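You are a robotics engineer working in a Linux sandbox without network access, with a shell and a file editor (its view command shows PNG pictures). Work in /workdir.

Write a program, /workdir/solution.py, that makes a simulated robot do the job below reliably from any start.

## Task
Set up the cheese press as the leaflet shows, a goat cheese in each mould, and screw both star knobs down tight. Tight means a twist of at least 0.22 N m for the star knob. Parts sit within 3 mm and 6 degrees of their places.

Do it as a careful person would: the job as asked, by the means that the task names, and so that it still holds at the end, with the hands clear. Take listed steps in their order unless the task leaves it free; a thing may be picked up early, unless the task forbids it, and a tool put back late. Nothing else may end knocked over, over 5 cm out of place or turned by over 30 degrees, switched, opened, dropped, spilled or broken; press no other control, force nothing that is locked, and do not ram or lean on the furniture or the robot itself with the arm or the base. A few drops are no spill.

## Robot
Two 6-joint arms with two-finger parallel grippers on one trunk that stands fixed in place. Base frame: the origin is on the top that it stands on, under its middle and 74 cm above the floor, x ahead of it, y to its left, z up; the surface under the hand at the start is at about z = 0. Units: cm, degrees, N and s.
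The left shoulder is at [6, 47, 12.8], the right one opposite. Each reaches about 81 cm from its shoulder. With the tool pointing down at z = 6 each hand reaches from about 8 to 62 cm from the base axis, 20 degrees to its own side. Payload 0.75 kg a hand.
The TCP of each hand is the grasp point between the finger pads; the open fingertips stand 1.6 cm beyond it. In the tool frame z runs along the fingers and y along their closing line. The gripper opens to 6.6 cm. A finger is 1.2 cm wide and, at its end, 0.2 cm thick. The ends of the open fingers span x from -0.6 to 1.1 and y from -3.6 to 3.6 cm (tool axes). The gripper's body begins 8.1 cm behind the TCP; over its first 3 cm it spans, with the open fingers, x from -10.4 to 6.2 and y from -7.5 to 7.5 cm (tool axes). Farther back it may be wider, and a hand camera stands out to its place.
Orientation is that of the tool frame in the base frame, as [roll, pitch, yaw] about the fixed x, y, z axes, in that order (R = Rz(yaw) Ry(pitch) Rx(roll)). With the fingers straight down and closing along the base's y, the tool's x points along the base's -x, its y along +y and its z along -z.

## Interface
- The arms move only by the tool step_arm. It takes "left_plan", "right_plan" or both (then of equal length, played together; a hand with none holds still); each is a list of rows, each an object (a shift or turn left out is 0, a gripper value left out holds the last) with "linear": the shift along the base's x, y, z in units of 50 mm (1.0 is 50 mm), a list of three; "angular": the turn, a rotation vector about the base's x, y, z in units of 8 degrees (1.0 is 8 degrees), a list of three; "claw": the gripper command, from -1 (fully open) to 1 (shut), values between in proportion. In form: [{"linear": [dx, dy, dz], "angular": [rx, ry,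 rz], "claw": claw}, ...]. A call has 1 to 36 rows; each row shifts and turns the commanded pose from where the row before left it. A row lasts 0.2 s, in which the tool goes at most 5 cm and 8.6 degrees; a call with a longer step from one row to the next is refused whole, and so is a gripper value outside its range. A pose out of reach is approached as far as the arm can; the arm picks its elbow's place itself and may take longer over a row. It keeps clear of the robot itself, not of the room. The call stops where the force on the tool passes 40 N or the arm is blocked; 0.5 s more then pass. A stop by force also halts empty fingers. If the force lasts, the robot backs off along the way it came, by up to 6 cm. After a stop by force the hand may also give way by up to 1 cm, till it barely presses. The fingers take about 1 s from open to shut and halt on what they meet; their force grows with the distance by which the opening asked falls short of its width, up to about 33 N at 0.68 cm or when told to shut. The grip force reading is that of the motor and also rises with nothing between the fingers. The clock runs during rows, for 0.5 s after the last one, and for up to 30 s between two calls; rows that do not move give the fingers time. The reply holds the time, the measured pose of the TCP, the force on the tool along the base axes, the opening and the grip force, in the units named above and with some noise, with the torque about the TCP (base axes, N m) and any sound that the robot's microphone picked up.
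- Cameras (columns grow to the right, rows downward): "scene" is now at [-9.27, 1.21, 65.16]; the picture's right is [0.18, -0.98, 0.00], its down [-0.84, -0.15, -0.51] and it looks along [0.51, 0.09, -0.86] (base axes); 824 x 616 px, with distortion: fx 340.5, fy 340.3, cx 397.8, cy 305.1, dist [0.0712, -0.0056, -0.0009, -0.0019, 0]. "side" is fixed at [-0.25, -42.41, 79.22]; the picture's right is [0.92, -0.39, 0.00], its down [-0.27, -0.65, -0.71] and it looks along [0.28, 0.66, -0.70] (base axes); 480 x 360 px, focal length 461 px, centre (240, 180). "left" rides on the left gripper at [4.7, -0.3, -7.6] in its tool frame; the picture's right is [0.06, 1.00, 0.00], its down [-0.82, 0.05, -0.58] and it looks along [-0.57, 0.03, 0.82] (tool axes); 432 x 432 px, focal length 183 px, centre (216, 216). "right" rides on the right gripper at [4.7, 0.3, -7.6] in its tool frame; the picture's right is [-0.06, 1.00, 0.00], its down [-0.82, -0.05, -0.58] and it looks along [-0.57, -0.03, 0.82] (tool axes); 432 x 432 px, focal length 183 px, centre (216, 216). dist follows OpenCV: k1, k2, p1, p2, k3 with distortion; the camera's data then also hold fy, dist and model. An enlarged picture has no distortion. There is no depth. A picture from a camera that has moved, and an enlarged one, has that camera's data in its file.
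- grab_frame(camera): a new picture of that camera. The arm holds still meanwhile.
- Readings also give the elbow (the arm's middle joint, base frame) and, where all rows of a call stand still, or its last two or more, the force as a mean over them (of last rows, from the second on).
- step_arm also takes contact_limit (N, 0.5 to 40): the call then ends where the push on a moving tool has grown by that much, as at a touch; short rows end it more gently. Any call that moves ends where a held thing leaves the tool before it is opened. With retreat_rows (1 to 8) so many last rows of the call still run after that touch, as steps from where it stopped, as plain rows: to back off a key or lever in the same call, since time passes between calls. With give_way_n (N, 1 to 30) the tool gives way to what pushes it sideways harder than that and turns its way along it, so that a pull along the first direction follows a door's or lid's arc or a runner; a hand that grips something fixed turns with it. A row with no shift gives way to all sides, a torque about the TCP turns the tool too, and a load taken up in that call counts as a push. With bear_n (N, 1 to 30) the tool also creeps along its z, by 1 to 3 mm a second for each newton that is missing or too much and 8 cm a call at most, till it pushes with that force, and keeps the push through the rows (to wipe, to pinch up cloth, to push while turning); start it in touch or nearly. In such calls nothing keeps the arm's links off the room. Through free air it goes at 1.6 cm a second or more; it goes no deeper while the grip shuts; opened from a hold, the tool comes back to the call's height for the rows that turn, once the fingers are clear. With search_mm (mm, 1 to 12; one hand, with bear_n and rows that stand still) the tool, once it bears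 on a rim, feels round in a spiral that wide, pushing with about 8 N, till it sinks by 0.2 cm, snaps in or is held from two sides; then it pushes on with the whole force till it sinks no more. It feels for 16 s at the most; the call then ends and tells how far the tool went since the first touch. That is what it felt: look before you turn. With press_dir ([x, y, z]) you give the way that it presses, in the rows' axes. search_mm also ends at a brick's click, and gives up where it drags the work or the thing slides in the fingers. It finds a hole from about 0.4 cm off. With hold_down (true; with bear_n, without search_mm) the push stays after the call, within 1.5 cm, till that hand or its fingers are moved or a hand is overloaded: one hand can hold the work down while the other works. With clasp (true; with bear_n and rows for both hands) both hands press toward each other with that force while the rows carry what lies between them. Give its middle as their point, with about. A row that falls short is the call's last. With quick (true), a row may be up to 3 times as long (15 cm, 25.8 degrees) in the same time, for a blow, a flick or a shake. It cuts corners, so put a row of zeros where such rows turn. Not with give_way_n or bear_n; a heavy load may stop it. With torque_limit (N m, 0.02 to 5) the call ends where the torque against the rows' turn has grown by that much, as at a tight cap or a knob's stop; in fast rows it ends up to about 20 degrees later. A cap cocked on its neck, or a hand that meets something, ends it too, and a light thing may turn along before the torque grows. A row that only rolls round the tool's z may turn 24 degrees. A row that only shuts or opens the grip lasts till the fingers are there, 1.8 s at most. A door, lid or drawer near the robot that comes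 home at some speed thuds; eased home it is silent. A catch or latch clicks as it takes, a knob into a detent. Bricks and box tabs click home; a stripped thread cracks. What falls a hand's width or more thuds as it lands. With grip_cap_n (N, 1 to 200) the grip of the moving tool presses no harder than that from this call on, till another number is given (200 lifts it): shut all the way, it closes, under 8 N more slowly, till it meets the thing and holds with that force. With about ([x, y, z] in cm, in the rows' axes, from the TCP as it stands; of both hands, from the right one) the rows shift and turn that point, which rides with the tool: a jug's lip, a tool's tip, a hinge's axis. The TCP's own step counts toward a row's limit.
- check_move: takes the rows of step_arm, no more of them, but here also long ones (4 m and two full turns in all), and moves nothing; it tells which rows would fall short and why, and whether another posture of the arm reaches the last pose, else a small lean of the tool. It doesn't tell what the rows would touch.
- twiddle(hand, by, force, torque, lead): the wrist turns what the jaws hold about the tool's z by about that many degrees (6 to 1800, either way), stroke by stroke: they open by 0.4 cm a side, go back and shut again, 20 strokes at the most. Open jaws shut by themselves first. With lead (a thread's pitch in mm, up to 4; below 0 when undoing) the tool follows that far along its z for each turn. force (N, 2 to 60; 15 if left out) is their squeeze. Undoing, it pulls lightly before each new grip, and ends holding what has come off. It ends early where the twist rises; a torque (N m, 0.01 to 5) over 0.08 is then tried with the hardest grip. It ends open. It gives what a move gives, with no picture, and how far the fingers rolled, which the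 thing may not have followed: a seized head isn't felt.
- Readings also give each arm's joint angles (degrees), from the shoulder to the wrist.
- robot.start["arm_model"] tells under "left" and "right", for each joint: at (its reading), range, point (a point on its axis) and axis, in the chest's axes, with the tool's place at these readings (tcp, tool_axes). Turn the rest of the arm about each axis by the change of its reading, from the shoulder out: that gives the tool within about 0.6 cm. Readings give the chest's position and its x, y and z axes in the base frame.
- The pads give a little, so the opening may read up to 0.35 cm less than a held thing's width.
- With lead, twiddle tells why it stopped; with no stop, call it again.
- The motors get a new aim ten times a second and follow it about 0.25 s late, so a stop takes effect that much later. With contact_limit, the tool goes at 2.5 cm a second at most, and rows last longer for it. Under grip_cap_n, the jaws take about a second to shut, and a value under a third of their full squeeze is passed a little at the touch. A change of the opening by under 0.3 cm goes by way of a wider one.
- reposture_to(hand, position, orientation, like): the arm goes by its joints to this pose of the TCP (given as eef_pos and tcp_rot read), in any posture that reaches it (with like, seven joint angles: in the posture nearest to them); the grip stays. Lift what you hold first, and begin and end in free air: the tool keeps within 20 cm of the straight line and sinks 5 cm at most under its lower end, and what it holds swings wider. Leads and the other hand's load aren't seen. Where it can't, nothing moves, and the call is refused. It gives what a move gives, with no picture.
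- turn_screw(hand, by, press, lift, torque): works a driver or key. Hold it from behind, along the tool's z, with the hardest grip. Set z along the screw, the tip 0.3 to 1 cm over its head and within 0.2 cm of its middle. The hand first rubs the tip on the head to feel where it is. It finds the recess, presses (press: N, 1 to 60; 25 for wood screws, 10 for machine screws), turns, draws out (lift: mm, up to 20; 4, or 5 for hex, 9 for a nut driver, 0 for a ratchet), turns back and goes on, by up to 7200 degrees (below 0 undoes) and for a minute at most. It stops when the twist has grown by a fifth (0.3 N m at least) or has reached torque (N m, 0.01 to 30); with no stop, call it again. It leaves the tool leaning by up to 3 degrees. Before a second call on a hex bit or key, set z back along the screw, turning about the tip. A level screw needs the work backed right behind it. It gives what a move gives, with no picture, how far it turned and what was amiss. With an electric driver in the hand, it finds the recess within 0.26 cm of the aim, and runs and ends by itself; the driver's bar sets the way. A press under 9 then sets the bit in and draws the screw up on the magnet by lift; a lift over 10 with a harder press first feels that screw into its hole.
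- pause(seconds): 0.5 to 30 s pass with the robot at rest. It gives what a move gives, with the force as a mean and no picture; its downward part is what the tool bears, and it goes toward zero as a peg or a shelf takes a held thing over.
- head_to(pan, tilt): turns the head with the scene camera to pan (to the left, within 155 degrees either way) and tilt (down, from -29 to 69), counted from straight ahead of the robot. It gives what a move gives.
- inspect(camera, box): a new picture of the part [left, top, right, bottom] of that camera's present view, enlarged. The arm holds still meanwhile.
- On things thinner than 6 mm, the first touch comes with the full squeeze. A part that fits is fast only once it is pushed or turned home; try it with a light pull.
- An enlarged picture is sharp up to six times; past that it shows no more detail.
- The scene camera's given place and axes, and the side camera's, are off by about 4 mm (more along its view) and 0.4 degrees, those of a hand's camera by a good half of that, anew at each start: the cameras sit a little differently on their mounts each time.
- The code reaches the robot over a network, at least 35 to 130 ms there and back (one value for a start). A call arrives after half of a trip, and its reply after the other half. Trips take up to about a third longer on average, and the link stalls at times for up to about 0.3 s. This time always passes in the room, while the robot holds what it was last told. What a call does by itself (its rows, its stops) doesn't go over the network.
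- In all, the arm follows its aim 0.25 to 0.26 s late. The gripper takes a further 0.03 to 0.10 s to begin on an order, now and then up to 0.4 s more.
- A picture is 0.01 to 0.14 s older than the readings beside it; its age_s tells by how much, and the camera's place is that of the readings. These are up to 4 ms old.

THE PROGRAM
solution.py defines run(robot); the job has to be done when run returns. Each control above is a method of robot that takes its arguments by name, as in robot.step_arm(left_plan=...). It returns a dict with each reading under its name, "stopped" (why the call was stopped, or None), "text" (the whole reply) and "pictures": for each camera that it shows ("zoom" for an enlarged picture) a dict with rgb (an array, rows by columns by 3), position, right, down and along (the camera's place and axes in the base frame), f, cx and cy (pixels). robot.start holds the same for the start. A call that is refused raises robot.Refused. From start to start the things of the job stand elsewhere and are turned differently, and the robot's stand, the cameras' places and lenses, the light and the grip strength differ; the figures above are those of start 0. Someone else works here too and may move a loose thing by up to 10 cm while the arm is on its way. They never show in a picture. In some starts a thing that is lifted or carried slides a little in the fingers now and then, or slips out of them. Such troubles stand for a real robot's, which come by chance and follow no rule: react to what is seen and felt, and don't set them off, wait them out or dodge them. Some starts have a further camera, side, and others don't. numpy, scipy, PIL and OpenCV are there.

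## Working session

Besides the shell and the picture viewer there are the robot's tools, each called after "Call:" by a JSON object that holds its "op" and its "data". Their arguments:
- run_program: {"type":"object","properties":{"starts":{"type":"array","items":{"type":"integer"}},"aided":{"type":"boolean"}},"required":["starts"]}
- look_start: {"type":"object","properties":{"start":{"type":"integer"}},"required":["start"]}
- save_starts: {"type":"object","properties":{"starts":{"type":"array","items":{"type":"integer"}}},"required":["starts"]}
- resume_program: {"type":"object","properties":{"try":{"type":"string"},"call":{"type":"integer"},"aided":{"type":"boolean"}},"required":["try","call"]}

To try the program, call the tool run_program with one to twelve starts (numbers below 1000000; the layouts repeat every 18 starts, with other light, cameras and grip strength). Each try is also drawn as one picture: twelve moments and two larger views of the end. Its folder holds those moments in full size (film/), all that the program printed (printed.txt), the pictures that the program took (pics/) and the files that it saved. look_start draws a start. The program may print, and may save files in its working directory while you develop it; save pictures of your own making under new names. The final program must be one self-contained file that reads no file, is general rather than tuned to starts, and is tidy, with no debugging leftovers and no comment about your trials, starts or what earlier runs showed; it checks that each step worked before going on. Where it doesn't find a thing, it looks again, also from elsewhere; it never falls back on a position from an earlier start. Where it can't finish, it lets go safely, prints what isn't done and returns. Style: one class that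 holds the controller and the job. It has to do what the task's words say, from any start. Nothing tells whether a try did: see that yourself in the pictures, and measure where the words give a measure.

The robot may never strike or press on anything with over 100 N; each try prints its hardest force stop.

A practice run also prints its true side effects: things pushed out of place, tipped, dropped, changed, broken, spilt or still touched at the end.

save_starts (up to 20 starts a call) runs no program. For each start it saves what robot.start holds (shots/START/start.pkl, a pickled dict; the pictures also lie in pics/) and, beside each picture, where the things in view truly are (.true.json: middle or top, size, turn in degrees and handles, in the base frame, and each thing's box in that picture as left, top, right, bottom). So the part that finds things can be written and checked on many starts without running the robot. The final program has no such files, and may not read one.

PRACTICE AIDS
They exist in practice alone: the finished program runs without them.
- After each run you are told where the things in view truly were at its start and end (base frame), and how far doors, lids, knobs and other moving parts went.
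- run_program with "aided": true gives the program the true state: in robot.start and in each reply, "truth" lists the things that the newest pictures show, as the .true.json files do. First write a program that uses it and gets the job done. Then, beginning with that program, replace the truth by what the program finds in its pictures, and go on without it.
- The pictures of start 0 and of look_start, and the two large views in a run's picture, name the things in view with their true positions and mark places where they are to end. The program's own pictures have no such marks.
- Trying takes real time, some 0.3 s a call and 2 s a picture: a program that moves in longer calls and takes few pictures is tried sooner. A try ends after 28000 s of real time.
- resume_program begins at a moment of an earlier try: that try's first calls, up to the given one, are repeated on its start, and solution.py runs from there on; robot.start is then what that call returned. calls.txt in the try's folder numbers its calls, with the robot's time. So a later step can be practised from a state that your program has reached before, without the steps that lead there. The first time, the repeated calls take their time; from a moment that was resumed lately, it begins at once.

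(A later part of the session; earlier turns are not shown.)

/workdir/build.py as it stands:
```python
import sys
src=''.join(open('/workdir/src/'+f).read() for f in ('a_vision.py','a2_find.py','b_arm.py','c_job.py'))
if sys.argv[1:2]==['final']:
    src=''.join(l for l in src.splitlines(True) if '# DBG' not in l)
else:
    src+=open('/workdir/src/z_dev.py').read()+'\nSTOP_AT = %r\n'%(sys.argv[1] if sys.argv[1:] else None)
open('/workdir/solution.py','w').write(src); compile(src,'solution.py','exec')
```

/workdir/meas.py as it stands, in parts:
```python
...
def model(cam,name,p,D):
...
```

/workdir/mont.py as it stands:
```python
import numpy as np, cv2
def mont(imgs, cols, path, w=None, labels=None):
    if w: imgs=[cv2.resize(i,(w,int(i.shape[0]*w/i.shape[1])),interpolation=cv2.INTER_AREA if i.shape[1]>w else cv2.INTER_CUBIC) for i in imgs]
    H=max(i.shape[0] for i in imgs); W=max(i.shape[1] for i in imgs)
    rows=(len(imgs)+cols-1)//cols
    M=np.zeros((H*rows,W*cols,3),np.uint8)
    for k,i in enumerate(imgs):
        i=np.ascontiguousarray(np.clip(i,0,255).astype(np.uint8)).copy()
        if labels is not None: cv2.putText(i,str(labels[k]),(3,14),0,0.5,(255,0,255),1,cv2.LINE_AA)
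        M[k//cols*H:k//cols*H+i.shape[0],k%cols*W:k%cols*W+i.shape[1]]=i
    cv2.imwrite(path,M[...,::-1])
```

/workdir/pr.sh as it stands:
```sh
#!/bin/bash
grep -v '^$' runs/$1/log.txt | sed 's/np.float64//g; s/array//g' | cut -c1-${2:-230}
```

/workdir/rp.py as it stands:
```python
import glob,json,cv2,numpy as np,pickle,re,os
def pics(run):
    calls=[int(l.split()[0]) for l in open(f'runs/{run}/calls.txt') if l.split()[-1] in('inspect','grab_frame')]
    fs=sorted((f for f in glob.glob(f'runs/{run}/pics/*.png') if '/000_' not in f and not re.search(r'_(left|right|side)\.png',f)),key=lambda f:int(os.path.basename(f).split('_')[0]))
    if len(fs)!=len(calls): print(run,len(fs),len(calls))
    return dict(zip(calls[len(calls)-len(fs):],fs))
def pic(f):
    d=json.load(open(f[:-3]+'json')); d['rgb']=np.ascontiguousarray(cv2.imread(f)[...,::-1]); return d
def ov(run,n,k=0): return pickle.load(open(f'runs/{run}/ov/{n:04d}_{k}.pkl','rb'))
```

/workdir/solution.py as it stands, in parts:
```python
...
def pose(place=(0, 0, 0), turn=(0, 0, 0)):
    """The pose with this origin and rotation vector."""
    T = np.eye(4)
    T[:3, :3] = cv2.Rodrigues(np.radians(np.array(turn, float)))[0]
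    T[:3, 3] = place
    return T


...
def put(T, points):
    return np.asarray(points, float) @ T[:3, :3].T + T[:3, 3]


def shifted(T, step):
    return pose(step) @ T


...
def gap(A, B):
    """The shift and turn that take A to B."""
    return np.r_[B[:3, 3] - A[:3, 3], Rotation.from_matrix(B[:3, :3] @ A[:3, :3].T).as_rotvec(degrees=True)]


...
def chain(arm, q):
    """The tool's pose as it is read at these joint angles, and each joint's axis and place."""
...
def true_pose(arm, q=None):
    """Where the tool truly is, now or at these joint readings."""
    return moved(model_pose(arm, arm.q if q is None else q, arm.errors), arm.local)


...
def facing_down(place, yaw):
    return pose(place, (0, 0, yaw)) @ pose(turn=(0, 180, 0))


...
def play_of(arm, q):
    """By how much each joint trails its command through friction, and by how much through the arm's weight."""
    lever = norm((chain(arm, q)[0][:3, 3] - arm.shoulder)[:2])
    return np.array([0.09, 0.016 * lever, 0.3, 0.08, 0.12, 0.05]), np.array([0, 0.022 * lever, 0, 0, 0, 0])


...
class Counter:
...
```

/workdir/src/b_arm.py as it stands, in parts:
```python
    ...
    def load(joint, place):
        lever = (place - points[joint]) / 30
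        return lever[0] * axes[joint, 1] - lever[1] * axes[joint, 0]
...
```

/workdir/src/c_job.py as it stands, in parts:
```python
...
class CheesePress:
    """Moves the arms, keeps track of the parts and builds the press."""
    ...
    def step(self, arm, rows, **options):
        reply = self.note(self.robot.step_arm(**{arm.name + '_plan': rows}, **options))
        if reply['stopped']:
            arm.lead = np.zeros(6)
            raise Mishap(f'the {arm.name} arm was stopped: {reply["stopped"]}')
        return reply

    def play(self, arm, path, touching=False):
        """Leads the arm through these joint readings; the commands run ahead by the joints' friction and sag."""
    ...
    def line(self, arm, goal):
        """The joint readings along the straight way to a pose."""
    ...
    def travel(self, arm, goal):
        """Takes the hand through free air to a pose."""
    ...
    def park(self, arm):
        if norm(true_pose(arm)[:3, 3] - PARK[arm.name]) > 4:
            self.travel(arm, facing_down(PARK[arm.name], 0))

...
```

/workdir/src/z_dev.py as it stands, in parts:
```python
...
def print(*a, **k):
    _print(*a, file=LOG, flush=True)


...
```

View /workdir/pics/a.png

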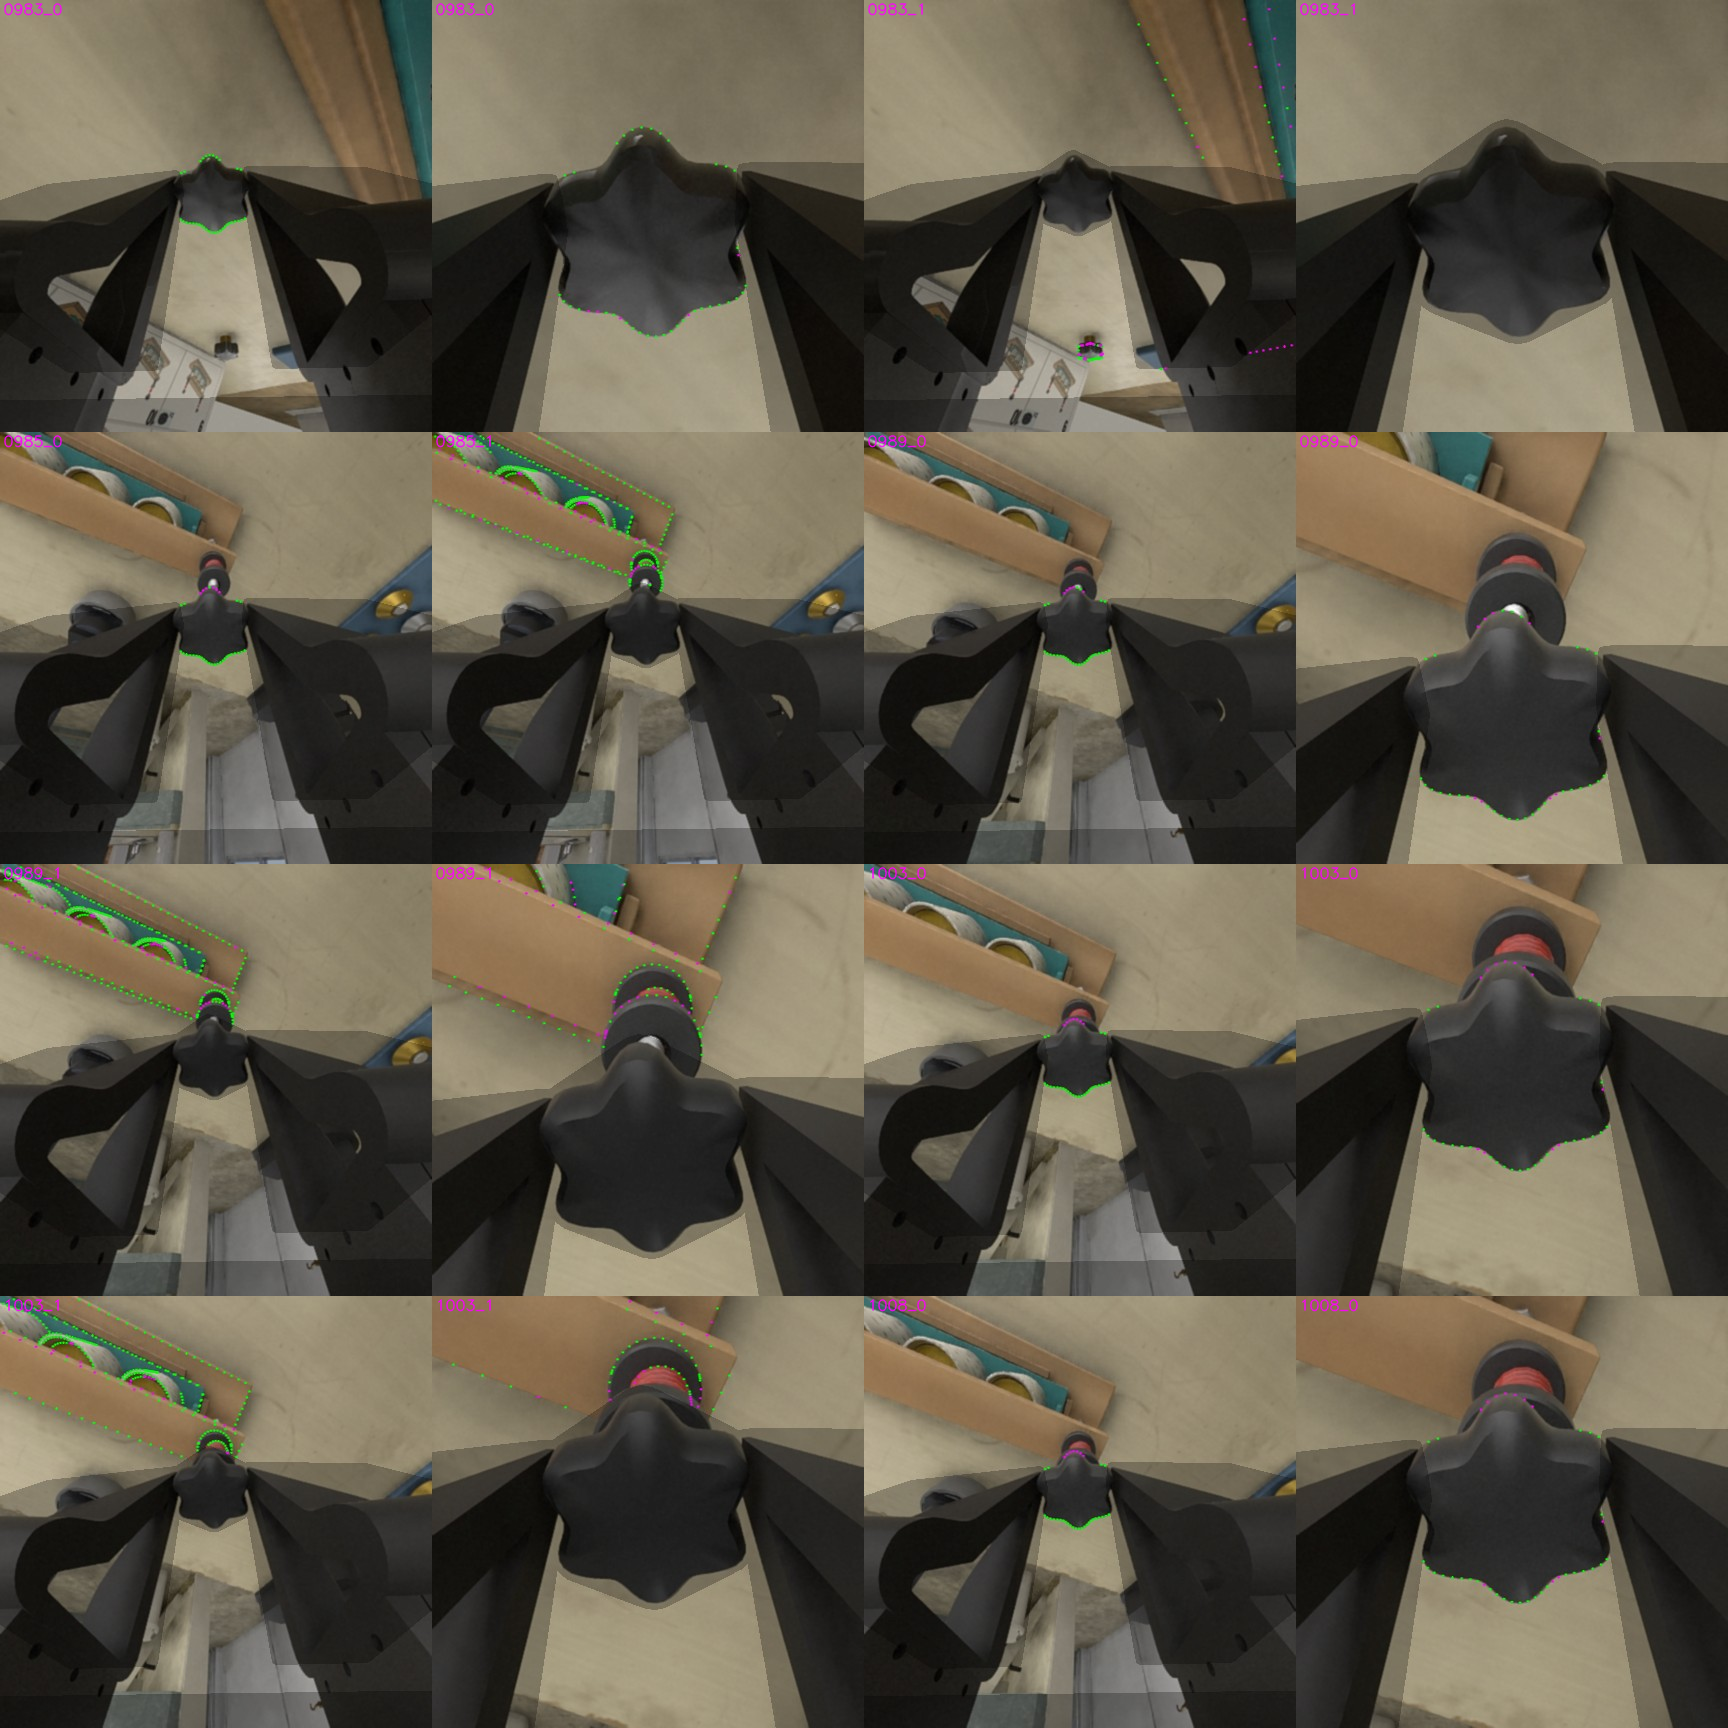

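```bash
cd /workdir && ./pr.sh 015_start0 190 | awk '$1>=1125 || $1 !~ /^[0-9]/' | grep -v '^  *\(File\|~\|self\|job\|raise\)' | grep -v "lower\|steer"| tail -32; ls runs/015_start5; grep -n "100[6-9]\|101" runs/015_start5/calls.txt | tail -8
```

```text
1204 1299     via 7 135 False
1204 1299     via 7 135 False
1204 1299     via 7 180 False
1204 1299     via 7 180 False
1204 1299     via 7 225 False
1204 1299     via 7 225 False
1204 1299     via 7 270 False
1204 1299     via 7 270 False
1204 1299     via 7 315 False
1204 1299     via 7 315 False
1204 1299     via 14 0 False
1204 1299     via 14 0 False
1204 1299     via 14 45 False
1204 1299     via 14 45 False
1204 1299     via 14 90 False
1204 1299     via 14 90 False
1204 1299     via 14 135 False
1204 1299     via 14 135 False
1204 1299     via 14 180 False
1204 1299     via 14 180 False
1204 1299     via 14 225 False
1204 1299     via 14 225 False
1204 1299     via 14 270 False
1204 1299     via 14 270 False
1204 1299     via 14 315 False
1204 1299     via 14 315 False
Traceback (most recent call last):
<run_path>.Mishap: the right arm is at the end of its reach
During handling of the above exception, another exception occurred:
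Traceback (most recent call last):
<run_path>.Mishap: no way is free for the right arm
END 1204 1299.4
calls.txt
ck
film
film.png
log.txt
ov
pics
plays.pkl
printed.txt
solution.py
1009:1009 1072.6 s twiddle
1010:1010 1072.6 s inspect
1011:1011 1072.7 s inspect
1012:1012 1074.3 s step_arm
1013:1013 1075.4 s pause
1014:1014 1076.3 s step_arm
1015:1015 1077.4 s pause
1016:1016 1078.8 s step_arm
```

```bash
cd /workdir && for s in 0 1 5 6 7; do grep -B2 "does not show" runs/015_start$s/log.txt | cut -c1-200 | grep -v "MISHAP\|^--" | sed "s/^/$s /"; done
```

```text
0 1001 1031     in hand [-0.19 -0.01  0.12  0.05 -2.38 -0.01] 0.86 0.81 90
0 1001 1031    look right [ 0. -0.  0. -0.  0.  0.] [0.0, 0.0] 
0 1049 1085     in hand [-0.02  0.04  0.06  0.16 -1.15 -0.02] 0.86 0.86 96
0 1049 1085    look left [ 0.  0.  0. -0. -0. -0.] [0.0, 0.0] 
1  472  476     in hand [-0.01  0.01 -0.05 -0.04 -0.38  0.  ] 0.9 0.91 81
1  472  476    look left [ 0.66 -0.42 -0.34  1.1   1.59 -0.95] [0.21, 0.25] kno:0.17
5  443  434     in hand [-0.02  0.02 -0.1   0.    0.15 -0.  ] 0.87 0.87 80
5  443  434    look left [-0.93  0.91  0.04 -1.65 -3.13  5.49] [0.27, 0.29] bar:0.40 boa:0.42 spr:0.00 spr:0.00 col:0.30 col:0.40 col:0.37
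5  560  548     in hand [-0.19 -0.01 -0.14  0.12 -2.27  0.  ] 0.31 0.85 88
5  560  548    look right [ 1.06 -0.18  0.67  1.32 -6.49 -5.97] [0.07, 0.19] spr:0.00 spr:0.00 kno:0.56
5  816  801     in hand [ 0.03 -0.01  0.05  0.05 -1.09 -0.  ] 0.86 0.86 95
5  816  801    look right [-0. -0.  0.  0. -0. -0.] [0.0, 0.0] 
5  871  858     in hand [ 0.05  0.03  0.04  0.13 -2.08 -0.01] 0.86 0.87 94
5  871  858    look left [-0. -0.  0. -0. -0. -0.] [0.0, 0.0] 
5  927  913     in hand [ 0.08  0.01 -0.07 -0.09 -1.1  -0.01] 0.81 0.81 80
5  927  913    look left [ 0.  0.  0. -0. -0. -0.] [0.0, 0.0] 
6  366  352     steer 0 miss 0.53
6  367  352    look left [-0.37  0.44 -0.39 -2.31 -0.4   0.71] [0.23, 0.27] boa:1.00 *fol:0.01 [ 0.41 -0.48  0.  ]
7  450  452     in hand [-0.02 -0.01 -0.06  0.26 -0.32  0.04] 0.84 0.88 79
7  450  452    look left [-0.04  0.03  0.    0.07 -0.51 -0.12] [0.19, 0.17] bas:0.31 boa:0.40 spr:0.00 spr:0.00 kno:0.41 kno:0.09 pla:0.17
```

```bash
cd /workdir && ./pr.sh 015_start0 170 | awk '$1>=1125 || $1 ~ /^</' | grep -v "lower\|steer\|via\|File\|in hand"| sed -n 3,30p; echo; ./pr.sh 015_start9 900 | awk '$1>=255 && $1<=305' | grep -v "lower\|steer" | cut -c1-600
```

```text
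1126 1157    look left [-0.01 -0.02  0.   -0.06 -0.01 -0.15] [0.94] bas:0.94
1128 1161    look left [ 0.02 -0.13  0.14 -0.05 -0.02 -0.62] [0.96] bas:0.96
1133 1164    look left [-0.04  0.21 -0.02  0.02 -0.01 -0.1 ] [1.0] bas:1.00
1144 1173   BLOCKED knob 0 left 0.30
1149 1177    look left [-0.05  0.   -0.12  0.22 -0.29  0.08] [0.77] bas:0.91 *kno:0.74 [0.2  0.02 0.06]
1150 1178 ======== checkpoint knob
1150 1178 fetch knob [31.7   0.52] right cost 1.1 yaw 60 [ 0.  0. -1.] 
1155 1191    look right [-0.27 -0.19 -0.11  0.35 -0.02  0.92] [0.64] bas:0.50 boa:1.00 kno:0.69 *kno:0.90 pla:0.43 [ 0.1  -0.05  0.18]
1158 1192    look right [-0.08  0.   -0.09  0.05 -0.07  0.02] [0.69] bas:0.42 boa:0.78 kno:0.69 *kno:0.78 pla:0.47 [-0.03  0.05  0.61]
1171 1204   gripped knob 3.56 19.6 [0.02 0.01 0.11]
1174 1205    look right [ 0.01  0.    0.02 -0.06 -0.14 -0.02] [0.57] bas:0.50 boa:0.49 kno:0.62 pla:0.59
1176 1211    look right [ 0.55  0.12  0.01 -1.03  1.36 -1.4 ] [0.62] bas:0.93 bar:0.64 mou:0.81 spr:0.05 col:0.67 col:0.92 pla:0.61 mou:0.68
1180 1213    look right [-0.22  0.17  0.1   0.35 -1.07  0.59] [0.66] bas:0.74 bar:0.30 mou:1.00 mou:0.75 fol:0.83 spr:0.00 col:0.83 col:0.82 pla:0.74 mou:0.86
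1189 1221   BLOCKED knob 0 left 0.27
1191 1221    look right [-0.09  0.06  0.18  0.14 -0.37  1.14] [0.66] bas:0.93 bar:0.30 mou:0.94 spr:0.21 col:0.95 pla:0.71 mou:0.78
1192 1225     turned -149.94145290028206 [ 0.   -0.03  0.  ] [2.6, 7.4, 12.4] [0.25, -0.07, -0.02] 3.59
1193 1228     turned -149.9666447196168 [-0.   -0.03 -0.  ] [3.9, 9.9, 14.6] [0.13, 0.06, -0.01] 3.59
1194 1231     turned -149.9593005900381 [-0.01 -0.04 -0.  ] [2.0, 3.8, 9.0] [0.45, -0.07, 0.05] 3.59
1196 1231    look right [ 0.    0.03 -0.02 -0.06 -0.05  0.14] [0.68] bas:0.93 bar:0.30 mou:1.00 spr:0.31 col:0.94 pla:0.70 mou:0.65
     <1197 twiddle: fingers rolled: 303.0 | strokes: 5>
1197 1293     screwed 175.18359818864133 [22.13 -7.58 18.  ] [ 0.18 -0.01  2.55] 6.55
1199 1293    look right [-0.01  0.01 -0.12  0.61  0.2   1.36] [0.54] bas:0.94 bar:0.27 mou:1.00 spr:0.86 *kno:0.85 col:0.57 col:0.85 pla:0.58 [-0.23 -0.03 27.21]
1199 1293     seen [21.9  -7.61 18.42] [ 0.06 -0.19  2.  ] 0.8482476145517631
1200 1295 MISHAP the right arm is at the end of its reach
Traceback (most recent call last):

 259  256    look left [ 0.03 -0.01  0.06 -0.13 -0.12 -0.03] [0.91] boa:0.98 *che:0.97 fol:1.00 kno:0.78 [ 0.01 -0.04  0.  ]
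 265  263   gripped cheese 4.22 4.2 [-0.02  0.06  0.14]
 268  264     in hand [-0.03  0.01 -0.11 -0.16 -0.18 -0.  ] 0.95 0.95 139
 268  264    look left [-0.01  0.04  0.03 -0.34  0.18 -0.06] [0.95] boa:1.00 fol:0.88
 270  270     in hand [ 0.01  0.01 -0.01 -0.01  0.56 -0.  ] 0.9 0.92 68
 270  270    look left [-0.04 -0.09 -0.02  0.53  0.16  0.13] [0.8] bas:0.81 pla:0.83 mou:0.89 mou:0.98 mou:0.70 che:0.75 spr:1.00 spr:0.93 kno:0.89 col:0.90 col:0.95
 275  272     in hand [-0.    0.   -0.   -0.09 -0.09  0.  ] 0.87 0.87 138
 275  272    look left [-0.02  0.01  0.01 -0.05  0.02 -0.02] [0.8] bas:0.82 pla:0.94 mou:0.72 mou:0.99 mou:0.70 che:0.66 spr:0.92 spr:0.93 kno:0.91 col:0.90 col:0.92
 287  283   entered cheese 0 left -0.02
 290  286   seated cheese left 0.01
 295  290    look left [ 0.   -0.04  0.01  0.05  0.03 -0.04] [0.79] bas:0.84 pla:0.88 bar:0.95 mou:0.83 mou:0.86 mou:0.92 che:0.76 *che:0.47 spr:0.96 spr:0.87 kno:0.91 col:0.86 col:0.97 [-0.14  0.09  0.  ]
 296  291 ======== checkpoint cheese
 296  291 MISHAP no cheese can be reached
 304  305 survey {'cheese': 1} bas(21.0,6.0):0.61 pla(21.0,6.0):0.83 bar(47.5,0.5):0.97 boa(27.4,36.6):0.71 mou(21.4,12.6):0.95 mou(21.0,6.0):0.98 mou(20.4,-0.5):0.88 che(21.4,12.7):0.93 che(21.0,6.0):0.22 fol(28.9,48.3):0.88 fol(19.9,50.3):0.92 fol(46.3,42.4):0.91 spr(37.7,18.9):0.94 spr(38.8,14.6):0.95 kno(32.0,18.4):0.88 kno(46.0,24.7):0.84 col(40.5,-1.0):0.95 col(38.0,-16.4):0.94 col(41.1,4.3):0.90 col(40.4,9.9):0.88
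 305  308 ======== checkpoint cheese
 305  308 MISHAP no cheese can be reached
```

```bash
cd /workdir && ./pr.sh 015_start11 700 | awk '$1>=240 && $1<=315 || $1 ~ /^<305/' | grep -v "lower\|steer\|in hand" | cut -c1-560; echo; ./pr.sh 015_start6 700 | awk '$1>=362 && $1<=426' | grep  "survey\|fetch\|MISH" | cut -c1-560
```

```text
 243  232    look left [-0.   -0.01  0.06  0.07 -0.15 -0.07] [0.8] bas:0.82 pla:0.91 bar:0.98 mou:0.98 mou:1.00 mou:0.89 *che:0.74 spr:1.00 kno:0.85 col:0.92 col:0.69 [-0.1  0.1  0. ]
 244  233 ======== checkpoint cheese
 244  233 fetch cheese [28.22 35.62] left cost 0.0 yaw -26 [ 0.  0. -1.] 
 247  238    look left [-0.08 -0.1  -0.03  0.28 -0.26  0.14] [0.53] bar:1.00 boa:0.82 *che:0.13 fol:0.93 kno:0.59 che:0.20 [ 1.21 -0.9   0.  ]
 247  238 MISHAP the cheese is not where it was
 255  246 survey {} bas(19.4,4.0):0.75 pla(19.5,4.0):0.94 bar(47.0,4.3):1.00 boa(28.3,35.7):0.87 mou(19.5,3.9):0.90 mou(18.7,-2.5):0.75 mou(20.2,10.6):0.97 che(20.1,10.7):0.86 fol(30.5,47.8):0.92 fol(19.0,47.4):0.81 fol(45.7,39.6):0.78 spr(41.6,15.4):0.94 spr(36.3,14.8):0.89 kno(45.8,30.9):0.89 kno(31.2,15.8):0.83 col(42.0,-2.3):0.94 col(27.7,-22.8):0.92 col(41.3,8.1):0.86 col(42.0,2.7):0.84 che(36.5,35.2):0.97 che(57.1,9.2):0.54
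 256  250 ======== checkpoint cheese
 256  250 fetch cheese [36.53 35.23] left cost 0.0 yaw -19 [ 0.  0. -1.] 
 259  254    look left [ 0.2   0.23 -0.01 -0.33  0.16  0.01] [0.95] boa:1.00 fol:0.96 fol:0.98 kno:0.81 *che:0.99 [-0.02 -0.02  0.  ]
 263  256    look left [-0.01 -0.03  0.01  0.22 -0.19  0.08] [0.91] boa:1.00 fol:0.93 fol:0.96 kno:0.70 *che:0.98 [-0.01 -0.03  0.  ]
 272  266   gripped cheese 4.16 6.9 [-0.03 -0.04 -0.03]
 275  267    look left [ 0.03  0.01  0.03 -0.24  0.4  -0.13] [0.89] boa:1.00 fol:1.00 kno:0.77
 277  272    look left [-0.1  -0.06  0.05  0.09  0.05 -0.05] [0.79] bas:0.75 pla:0.43 mou:0.96 mou:0.54 mou:0.84 che:0.84 spr:1.00 kno:0.91 col:0.79 col:0.89
 281  274    look left [ 0.02  0.01  0.01 -0.06  0.02  0.02] [0.82] bas:0.82 pla:0.70 bar:0.92 mou:0.97 mou:0.70 mou:0.76 che:0.75 spr:1.00 kno:0.91 col:0.71 col:0.97
 291  282   entered cheese 0 left 0.11
 296  286   seated cheese left -0.21
 301  290    look left [-0.05 -0.08  0.01  0.15 -0.08  0.06] [0.73] bas:0.83 pla:0.77 bar:1.00 mou:0.88 mou:0.89 mou:0.83 che:0.70 spr:0.93 kno:0.89 col:0.81 col:0.89 *che:0.45 [-0.06  0.03  0.  ]
 302  291 ======== checkpoint cheese
 302  291 fetch cheese [57.07  9.18] left cost 4.6 yaw -37 [ 0.34  0.   -0.94] 
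     <305 step_arm: stops so far: 1 | stopped in row 6 (left hand): the arm was blocked (hand on something outside); the commanded pose is now the measured one>
 305  298 MISHAP the left arm was stopped: stopped in row 6 (left hand): the arm was blocked (hand on something outside); the commanded pose is now the measured one
 313  308 survey {} bas(19.4,4.0):0.77 pla(19.5,3.9):0.90 bar(47.0,4.3):1.00 boa(28.2,35.7):0.91 mou(19.6,4.0):0.98 mou(18.7,-2.5):0.95 mou(20.2,10.6):0.98 che(20.1,10.6):0.93 fol(30.4,47.8):0.93 fol(18.9,47.3):0.82 fol(45.7,39.6):0.83 spr(41.6,15.4):0.95 spr(36.3,14.8):0.90 kno(45.8,30.9):0.89 kno(31.2,15.8):0.84 col(42.0,-2.3):0.95 col(27.7,-22.8):0.90 col(41.3,8.0):0.86 col(42.0,2.7):0.86 che(19.5,3.9):0.15 che(58.5,9.4):0.50
 314  311 ======== checkpoint cheese
 314  311 fetch cheese [58.47  9.42] left cost 5.4 yaw -21 [ 0.5   0.   -0.87] 
 315  318 MISHAP the left arm was stopped: stopped in row 21 (left hand): the force on the tool passed its limit at 42 N (the readings are from after the stop); the commanded pose is now the measured one

 364  344 fetch follower [47.76 40.92] left cost 0.5 yaw -51 [ 0.17  0.   -0.98] 
 367  352 MISHAP the left camera does not show the parts as expected
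 375  359 survey {} bas(17.3,5.8):0.63 pla(17.4,5.9):0.86 bar(46.0,-0.7):1.00 boa(28.6,35.3):0.97 mou(17.5,5.9):0.95 mou(17.5,-0.6):0.97 mou(17.2,12.4):0.98 che(17.4,6.2):0.86 che(17.6,-0.5):0.00 che(17.2,12.5):0.36 fol(17.5,-0.5):0.71 fol(19.5,44.7):0.88 spr(40.5,15.2):0.94 spr(42.8,21.0):0.92 kno(31.6,19.2):0.84 kno(45.8,31.9):0.85 col(40.7,-5.5):0.95 col(34.3,-20.9):0.95 col(41.2,10.1):0.89 col(40.8,2.4):0.90 fol(55.0,38.0):0.74
 376  362 fetch follower [19.45 44.68] left cost 1.0 yaw -8 [-0.26  0.   -0.97] 
 418  402 MISHAP no follower can be reached
 426  419 survey {} bas(17.3,5.8):0.61 pla(17.4,5.9):0.90 bar(46.0,-0.7):1.00 boa(28.6,35.3):0.94 mou(17.4,5.9):0.96 mou(17.5,-0.6):0.97 mou(17.2,12.4):0.97 che(17.4,6.2):0.00 che(17.6,-0.5):0.00 che(17.2,12.5):0.38 fol(17.5,-0.5):0.74 fol(17.3,6.1):0.64 spr(40.5,15.2):0.91 spr(42.8,21.0):0.91 kno(31.6,19.2):0.84 kno(45.8,31.9):0.83 col(40.8,-5.5):0.95 col(34.4,-20.9):0.95 col(41.2,10.1):0.90 col(40.9,2.4):0.89 fol(55.0,37.9):0.75
```

```bash
cd /workdir && head -1 runs/015_start9/log.txt | cut -c1-600; head -1 runs/015_start11/log.txt | cut -c1-600; python3 - <<'EOF'
from rp import *
from mont import mont
ims=[]
for run,n in (('015_start9',304),('015_start11',255),('015_start6',426)):
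    ims.append(cv2.imread(f'runs/{run}/ov/{n:04d}_0.jpg')[...,::-1])
mont(ims,1,'pics/b.png')
EOF
```

```text
   6    8 survey {'cheese': 1} bas(21.0,6.0):0.82 pla(33.6,-1.6):1.00 bar(47.4,0.5):0.98 boa(27.4,36.8):0.87 mou(8.9,16.3):0.98 mou(36.1,26.3):0.81 mou(27.3,26.7):0.84 che(27.5,36.9):1.00 che(35.5,37.1):0.98 fol(29.0,48.5):0.88 fol(20.0,50.5):0.89 fol(46.3,42.5):0.86 spr(37.7,19.0):0.88 spr(38.7,14.7):0.88 kno(32.0,18.5):0.86 kno(46.0,24.8):0.85 col(40.5,-0.9):0.95 col(37.9,-16.3):0.94 col(41.0,4.4):0.90 col(40.4,10.0):0.88
   6    8 survey {} bas(19.4,4.0):0.75 pla(34.4,-4.3):0.98 bar(47.0,4.2):1.00 boa(28.2,35.6):0.84 mou(12.9,24.9):0.92 mou(29.0,24.9):0.90 mou(36.9,24.7):0.81 che(28.3,35.7):1.00 che(36.3,35.4):0.97 fol(30.4,47.7):0.89 fol(18.9,47.2):0.81 fol(45.6,39.4):0.78 spr(41.5,15.4):0.95 spr(36.3,14.8):0.89 kno(45.7,30.8):0.94 kno(31.1,15.8):0.83 col(41.9,-2.3):0.94 col(27.7,-22.9):0.92 col(41.2,8.0):0.84 col(41.9,2.7):0.81 che(57.0,9.1):0.52
```

View /workdir/pics/b.png

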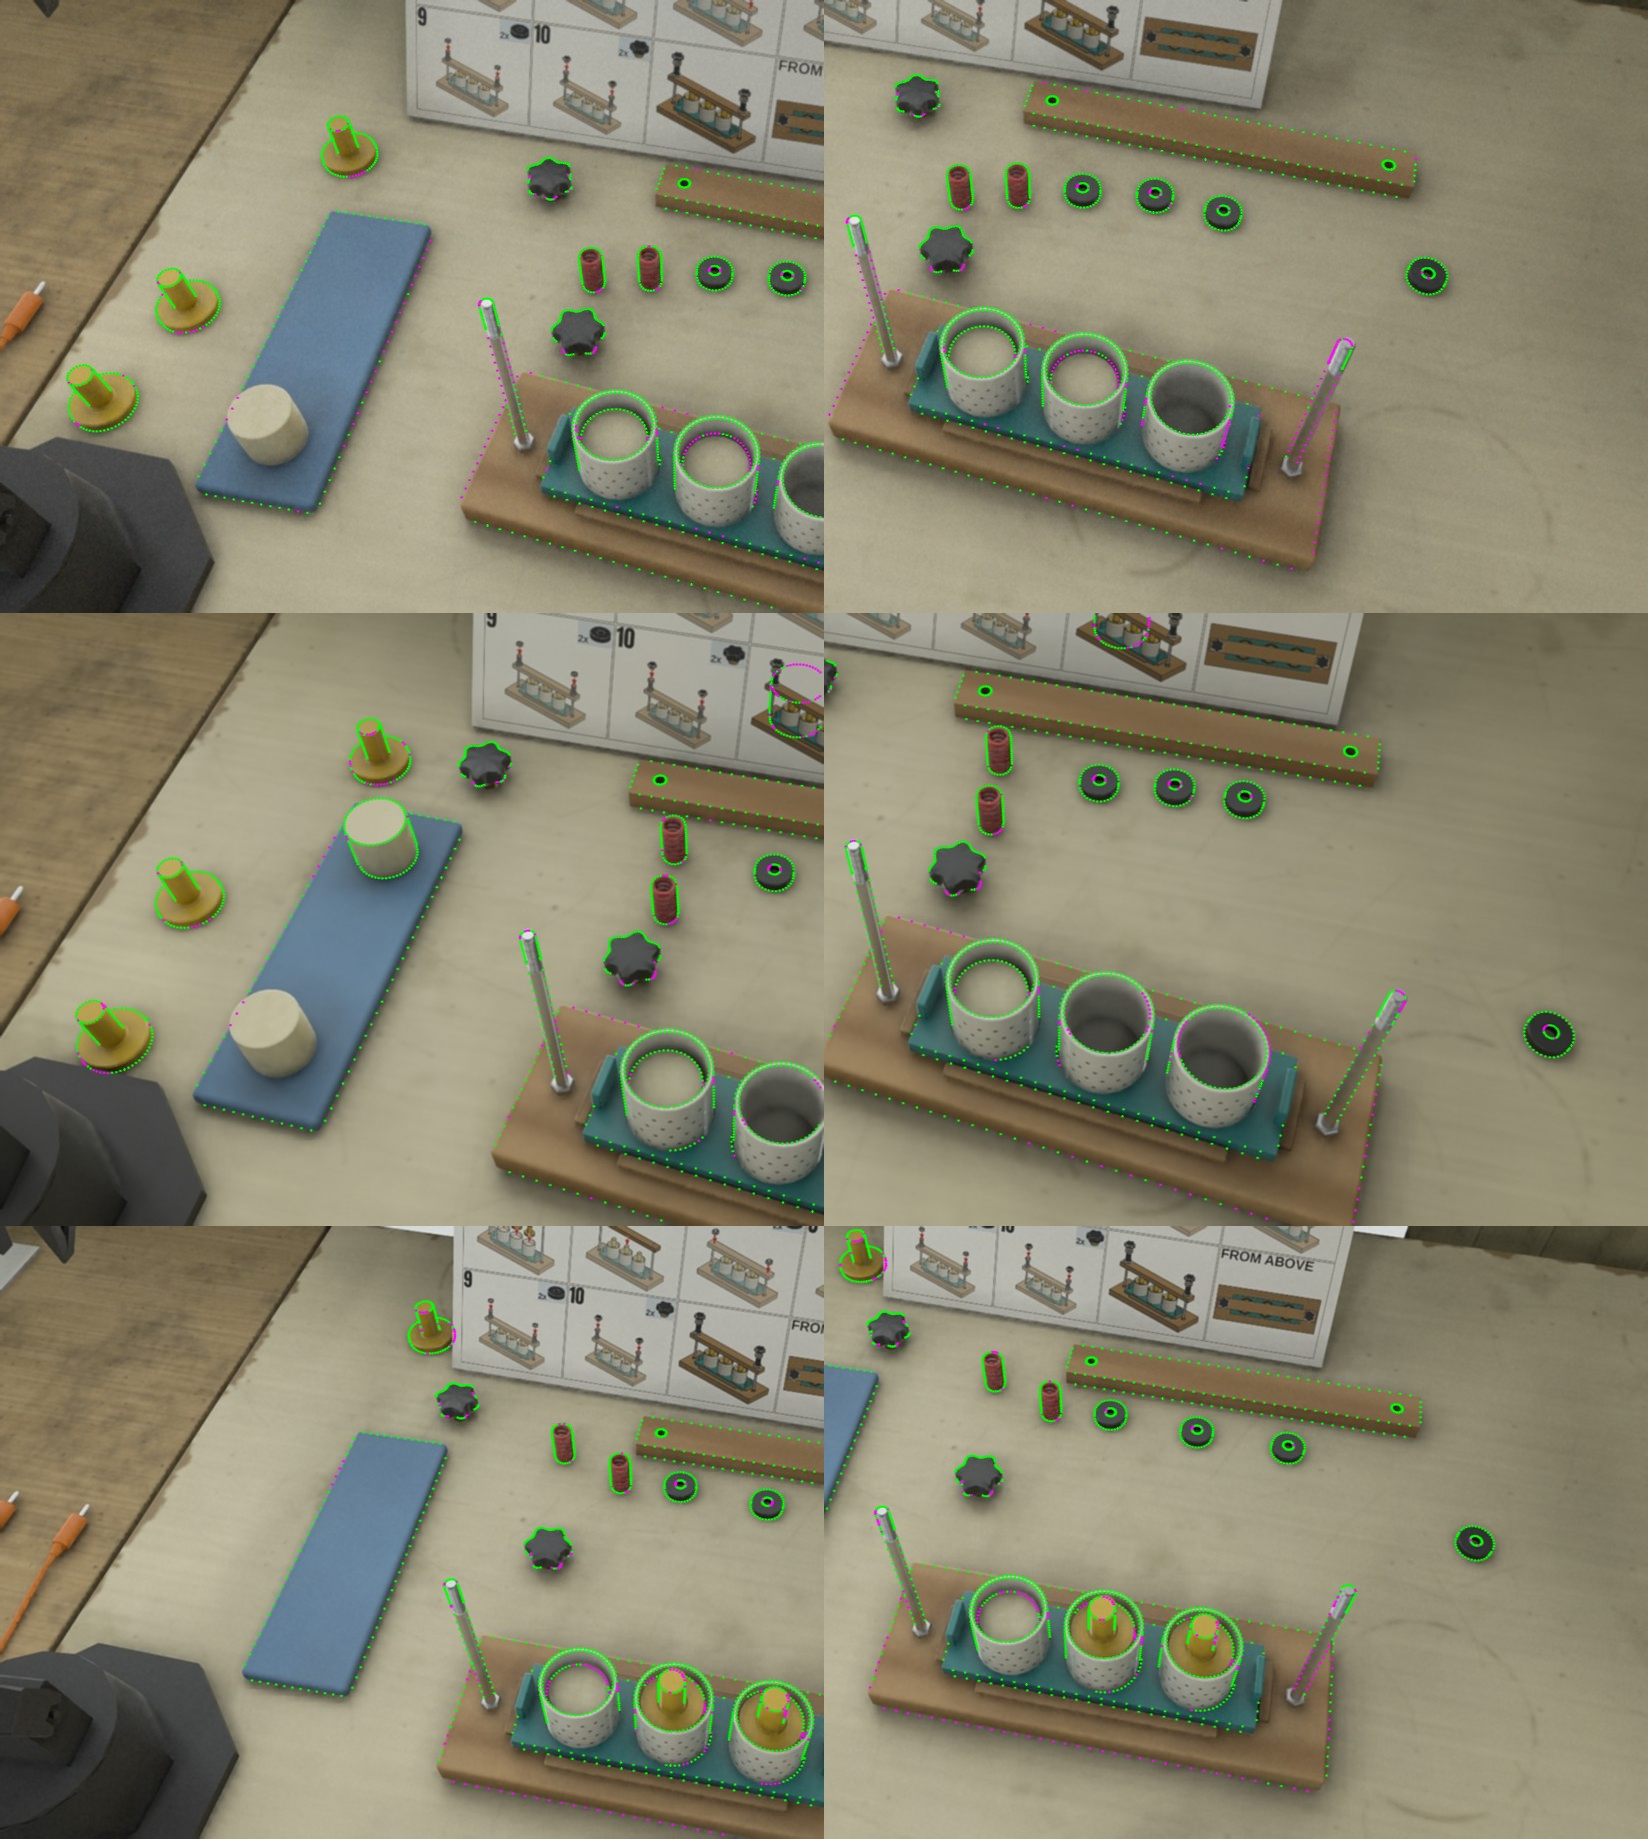

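```bash
cd /workdir
cat > t27.py <<'EOF'
import pickle,glob,numpy as np
np.set_printoptions(precision=3,suppress=True,linewidth=170)
R=[]
for f in glob.glob('runs/015*/plays.pkl'):
    with open(f,'rb') as h:
        while True:
            try: R.append(pickle.load(h))
            except EOFError: break
q0,l0,q,l,q1=(np.array([r[k] for r in R]) for k in (2,3,4,5,8)); n=np.array([r[6] for r in R]); half=np.array([r[9][0] for r in R])
print(len(R))
d=q-q0; e=q1-q; small=(n==1)|(np.abs(d).max(1)<2.5)
for j,name in enumerate('waist shoulder elbow froll wpitch wroll'.split()):
    print(name,'half %.2f'%half[:,j].mean())
    for lo,hi in((0,.02),(.02,.05),(.05,.1),(.1,.2),(.2,.4),(.4,.8),(.8,2.5)):
        m=small&(np.abs(d[:,j])>=lo)&(np.abs(d[:,j])<hi)
        if m.sum()>10:
            s=e[m,j]*np.sign(d[m,j]); print('   d %.2f-%.2f n=%4d  over mean %.3f sd %.3f  pct'%(lo,hi,m.sum(),s.mean(),s.std()),np.percentile(s,[5,25,50,75,95]),'still %.2f'%(np.abs(q1-q0)[m,j]<.015).mean())
EOF
python3 t27.py
```

```text
5018
waist half 0.09
   d 0.00-0.02 n= 722  over mean -0.005 sd 0.061  pct [-0.083 -0.026  0.     0.01   0.091] still 0.37
   d 0.02-0.05 n= 809  over mean -0.019 sd 0.054  pct [-0.09  -0.048 -0.026  0.001  0.09 ] still 0.33
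   d 0.05-0.10 n= 994  over mean -0.035 sd 0.083  pct [-0.126 -0.082 -0.054 -0.016  0.142] still 0.30
   d 0.10-0.20 n= 924  over mean -0.067 sd 0.113  pct [-0.196 -0.143 -0.097 -0.     0.147] still 0.20
   d 0.20-0.40 n= 426  over mean -0.092 sd 0.178  pct [-0.327 -0.23  -0.135  0.044  0.217] still 0.14
   d 0.40-0.80 n=  99  over mean -0.098 sd 0.234  pct [-0.482 -0.238 -0.075  0.03   0.258] still 0.01
   d 0.80-2.50 n=  25  over mean -0.119 sd 0.206  pct [-0.463 -0.226 -0.093  0.005  0.158] still 0.00
shoulder half 0.66
   d 0.00-0.02 n= 318  over mean 0.005 sd 0.085  pct [-0.107 -0.015  0.     0.014  0.162] still 0.26
   d 0.02-0.05 n= 354  over mean -0.013 sd 0.110  pct [-0.154 -0.069 -0.026  0.021  0.168] still 0.22
   d 0.05-0.10 n= 538  over mean -0.024 sd 0.120  pct [-0.169 -0.094 -0.045  0.012  0.224] still 0.16
   d 0.10-0.20 n= 784  over mean -0.076 sd 0.139  pct [-0.242 -0.152 -0.1   -0.016  0.182] still 0.15
   d 0.20-0.40 n= 907  over mean -0.115 sd 0.195  pct [-0.375 -0.255 -0.151  0.012  0.246] still 0.09
   d 0.40-0.80 n= 733  over mean -0.153 sd 0.245  pct [-0.567 -0.334 -0.128  0.029  0.207] still 0.05
   d 0.80-2.50 n= 365  over mean -0.397 sd 0.571  pct [-1.557 -0.806 -0.17  -0.     0.201] still 0.02
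elbow half 0.30
   d 0.00-0.02 n= 235  over mean 0.014 sd 0.135  pct [-0.158  0.     0.     0.     0.246] still 0.11
   d 0.02-0.05 n= 226  over mean 0.035 sd 0.183  pct [-0.205 -0.07  -0.001  0.103  0.354] still 0.08
   d 0.05-0.10 n= 315  over mean 0.046 sd 0.221  pct [-0.199 -0.086 -0.     0.139  0.396] still 0.10
   d 0.10-0.20 n= 622  over mean 0.034 sd 0.235  pct [-0.247 -0.135 -0.022  0.169  0.457] still 0.07
   d 0.20-0.40 n=1106  over mean -0.022 sd 0.283  pct [-0.402 -0.24  -0.046  0.16   0.473] still 0.05
   d 0.40-0.80 n=1174  over mean -0.083 sd 0.335  pct [-0.625 -0.315 -0.063  0.132  0.465] still 0.03
   d 0.80-2.50 n= 308  over mean -0.183 sd 0.451  pct [-0.882 -0.547 -0.143  0.171  0.512] still 0.01
froll half 0.08
   d 0.00-0.02 n= 512  over mean -0.010 sd 0.076  pct [-0.128 -0.028 -0.002  0.     0.102] still 0.45
   d 0.02-0.05 n= 562  over mean -0.004 sd 0.101  pct [-0.136 -0.047 -0.025  0.027  0.2  ] still 0.35
   d 0.05-0.10 n= 834  over mean -0.024 sd 0.120  pct [-0.173 -0.088 -0.057  0.021  0.237] still 0.31
   d 0.10-0.20 n=1054  over mean -0.055 sd 0.151  pct [-0.231 -0.157 -0.101  0.015  0.253] still 0.27
   d 0.20-0.40 n= 789  over mean -0.089 sd 0.209  pct [-0.362 -0.244 -0.147  0.062  0.315] still 0.16
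   d 0.40-0.80 n= 200  over mean -0.085 sd 0.265  pct [-0.501 -0.271 -0.087  0.078  0.432] still 0.03
   d 0.80-2.50 n=  46  over mean -0.259 sd 0.192  pct [-0.538 -0.388 -0.272 -0.153  0.074] still 0.00
wpitch half 0.12
   d 0.00-0.02 n= 251  over mean -0.008 sd 0.150  pct [-0.222 -0.02   0.     0.     0.241] still 0.12
   d 0.02-0.05 n= 193  over mean 0.027 sd 0.229  pct [-0.373 -0.089  0.016  0.164  0.365] still 0.08
   d 0.05-0.10 n= 328  over mean 0.008 sd 0.195  pct [-0.277 -0.12  -0.005  0.109  0.353] still 0.08
   d 0.10-0.20 n= 611  over mean 0.007 sd 0.223  pct [-0.29  -0.151 -0.029  0.13   0.422] still 0.06
   d 0.20-0.40 n=1002  over mean -0.013 sd 0.257  pct [-0.396 -0.207 -0.026  0.158  0.419] still 0.04
   d 0.40-0.80 n= 863  over mean 0.002 sd 0.308  pct [-0.491 -0.218 -0.003  0.21   0.498] still 0.03
   d 0.80-2.50 n= 731  over mean -0.076 sd 0.282  pct [-0.52  -0.259 -0.056  0.094  0.377] still 0.00
wroll half 0.05
   d 0.00-0.02 n= 418  over mean -0.007 sd 0.118  pct [-0.226 -0.034  0.     0.013  0.189] still 0.30
   d 0.02-0.05 n= 457  over mean -0.012 sd 0.158  pct [-0.227 -0.074 -0.024  0.037  0.211] still 0.18
   d 0.05-0.10 n= 610  over mean -0.030 sd 0.152  pct [-0.234 -0.106 -0.045  0.027  0.264] still 0.16
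   d 0.10-0.20 n=1021  over mean -0.049 sd 0.187  pct [-0.28  -0.161 -0.098  0.038  0.319] still 0.13
   d 0.20-0.40 n= 968  over mean -0.096 sd 0.246  pct [-0.401 -0.268 -0.153  0.054  0.369] still 0.09
   d 0.40-0.80 n= 445  over mean -0.177 sd 0.344  pct [-0.621 -0.429 -0.211  0.034  0.458] still 0.06
   d 0.80-2.50 n=  77  over mean -0.224 sd 0.474  pct [-0.962 -0.492 -0.245  0.055  0.536] still 0.00
```

```bash
cd /workdir && cp src/c_job.py src/c_job_015.bak && python3 build.py && cat >> solution.py <<'EOF'


def run(robot):
    robot = Counter(robot)
    job = CheesePress(robot)
    rng = np.random.default_rng(int(robot.start['left_eef_pos'][0] * 100))
    out = []

    def partial(arm, goal, joints, weights):
        T, axes, points = chain(arm, arm.q)
        tip = put(T, (0, 0, 1.5))
        J = np.c_[np.radians(np.cross(axes, tip - points)), axes].T[:, joints] * weights[:, None]
        miss = gap(true_pose(arm) @ pose((0, 0, 1.5)), goal @ pose((0, 0, 1.5))) * weights
        q = arm.q.copy()
        q[joints] += np.linalg.solve(J.T @ J + 0.02 * np.eye(len(joints)), J.T @ miss)
        return q

    def err(arm, goal):
        return gap(goal @ pose((0, 0, 1.5)), true_pose(arm) @ pose((0, 0, 1.5)))
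    for arm, place in zip(job.arms, ((24, 22, 27), (24, -14, 27))):
        for other in job.arms:
            job.park(other)
        for k in range(9):
            mode = k % 3
            goal = facing_down(place + rng.uniform(-2, 2, 3) * (1, 1, .3), (-60 if arm.name == 'left' else 60))
            job.travel(arm, shifted(goal, (0, 0, 2)))
            job.play(arm, job.line(arm, goal))
            seq = [err(arm, goal)]
            for i in range(8):
                g = shifted(goal, (0, 0, -0.25 * max(i - 4, 0)))
                if mode == 0:
                    job.play(arm, job.line(arm, g))
                else:
                    js = [3, 4, 5] if i < 5 else [1, 3, 4, 5]
                    if mode == 2:
                        rest = [j for j in range(6) if j not in js]
                        half, sag = play_of(arm, arm.q)
                        q = partial(arm, g, js, np.array([30, 30, 7 * (i > 4), 1, 1, 3]))
                        lead = np.clip(np.clip(arm.lead, -half, half) + (q - arm.q) * half / 0.04, -half, half)
                        lead[rest] = 0
                        way = gap(chain(arm, arm.q + arm.lead + sag)[0], chain(arm, q + lead + sag)[0])
                        job.step(arm, [{'linear': (way[:3] / 5).tolist(), 'angular': (way[3:] / 8).tolist()}])
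                        arm.lead = q + lead - arm.q
                    else:
                        job.play(arm, [partial(arm, g, js, np.array([30, 30, 7 * (i > 4), 1, 1, 3]))])
                seq.append(err(arm, g))
                out.append((mode, i, seq[-2], seq[-1], arm.q.copy(), arm.lead.copy()))
    pickle.dump(out, open('fine.pkl', 'wb'))
EOF
```

```text
(no output)
```

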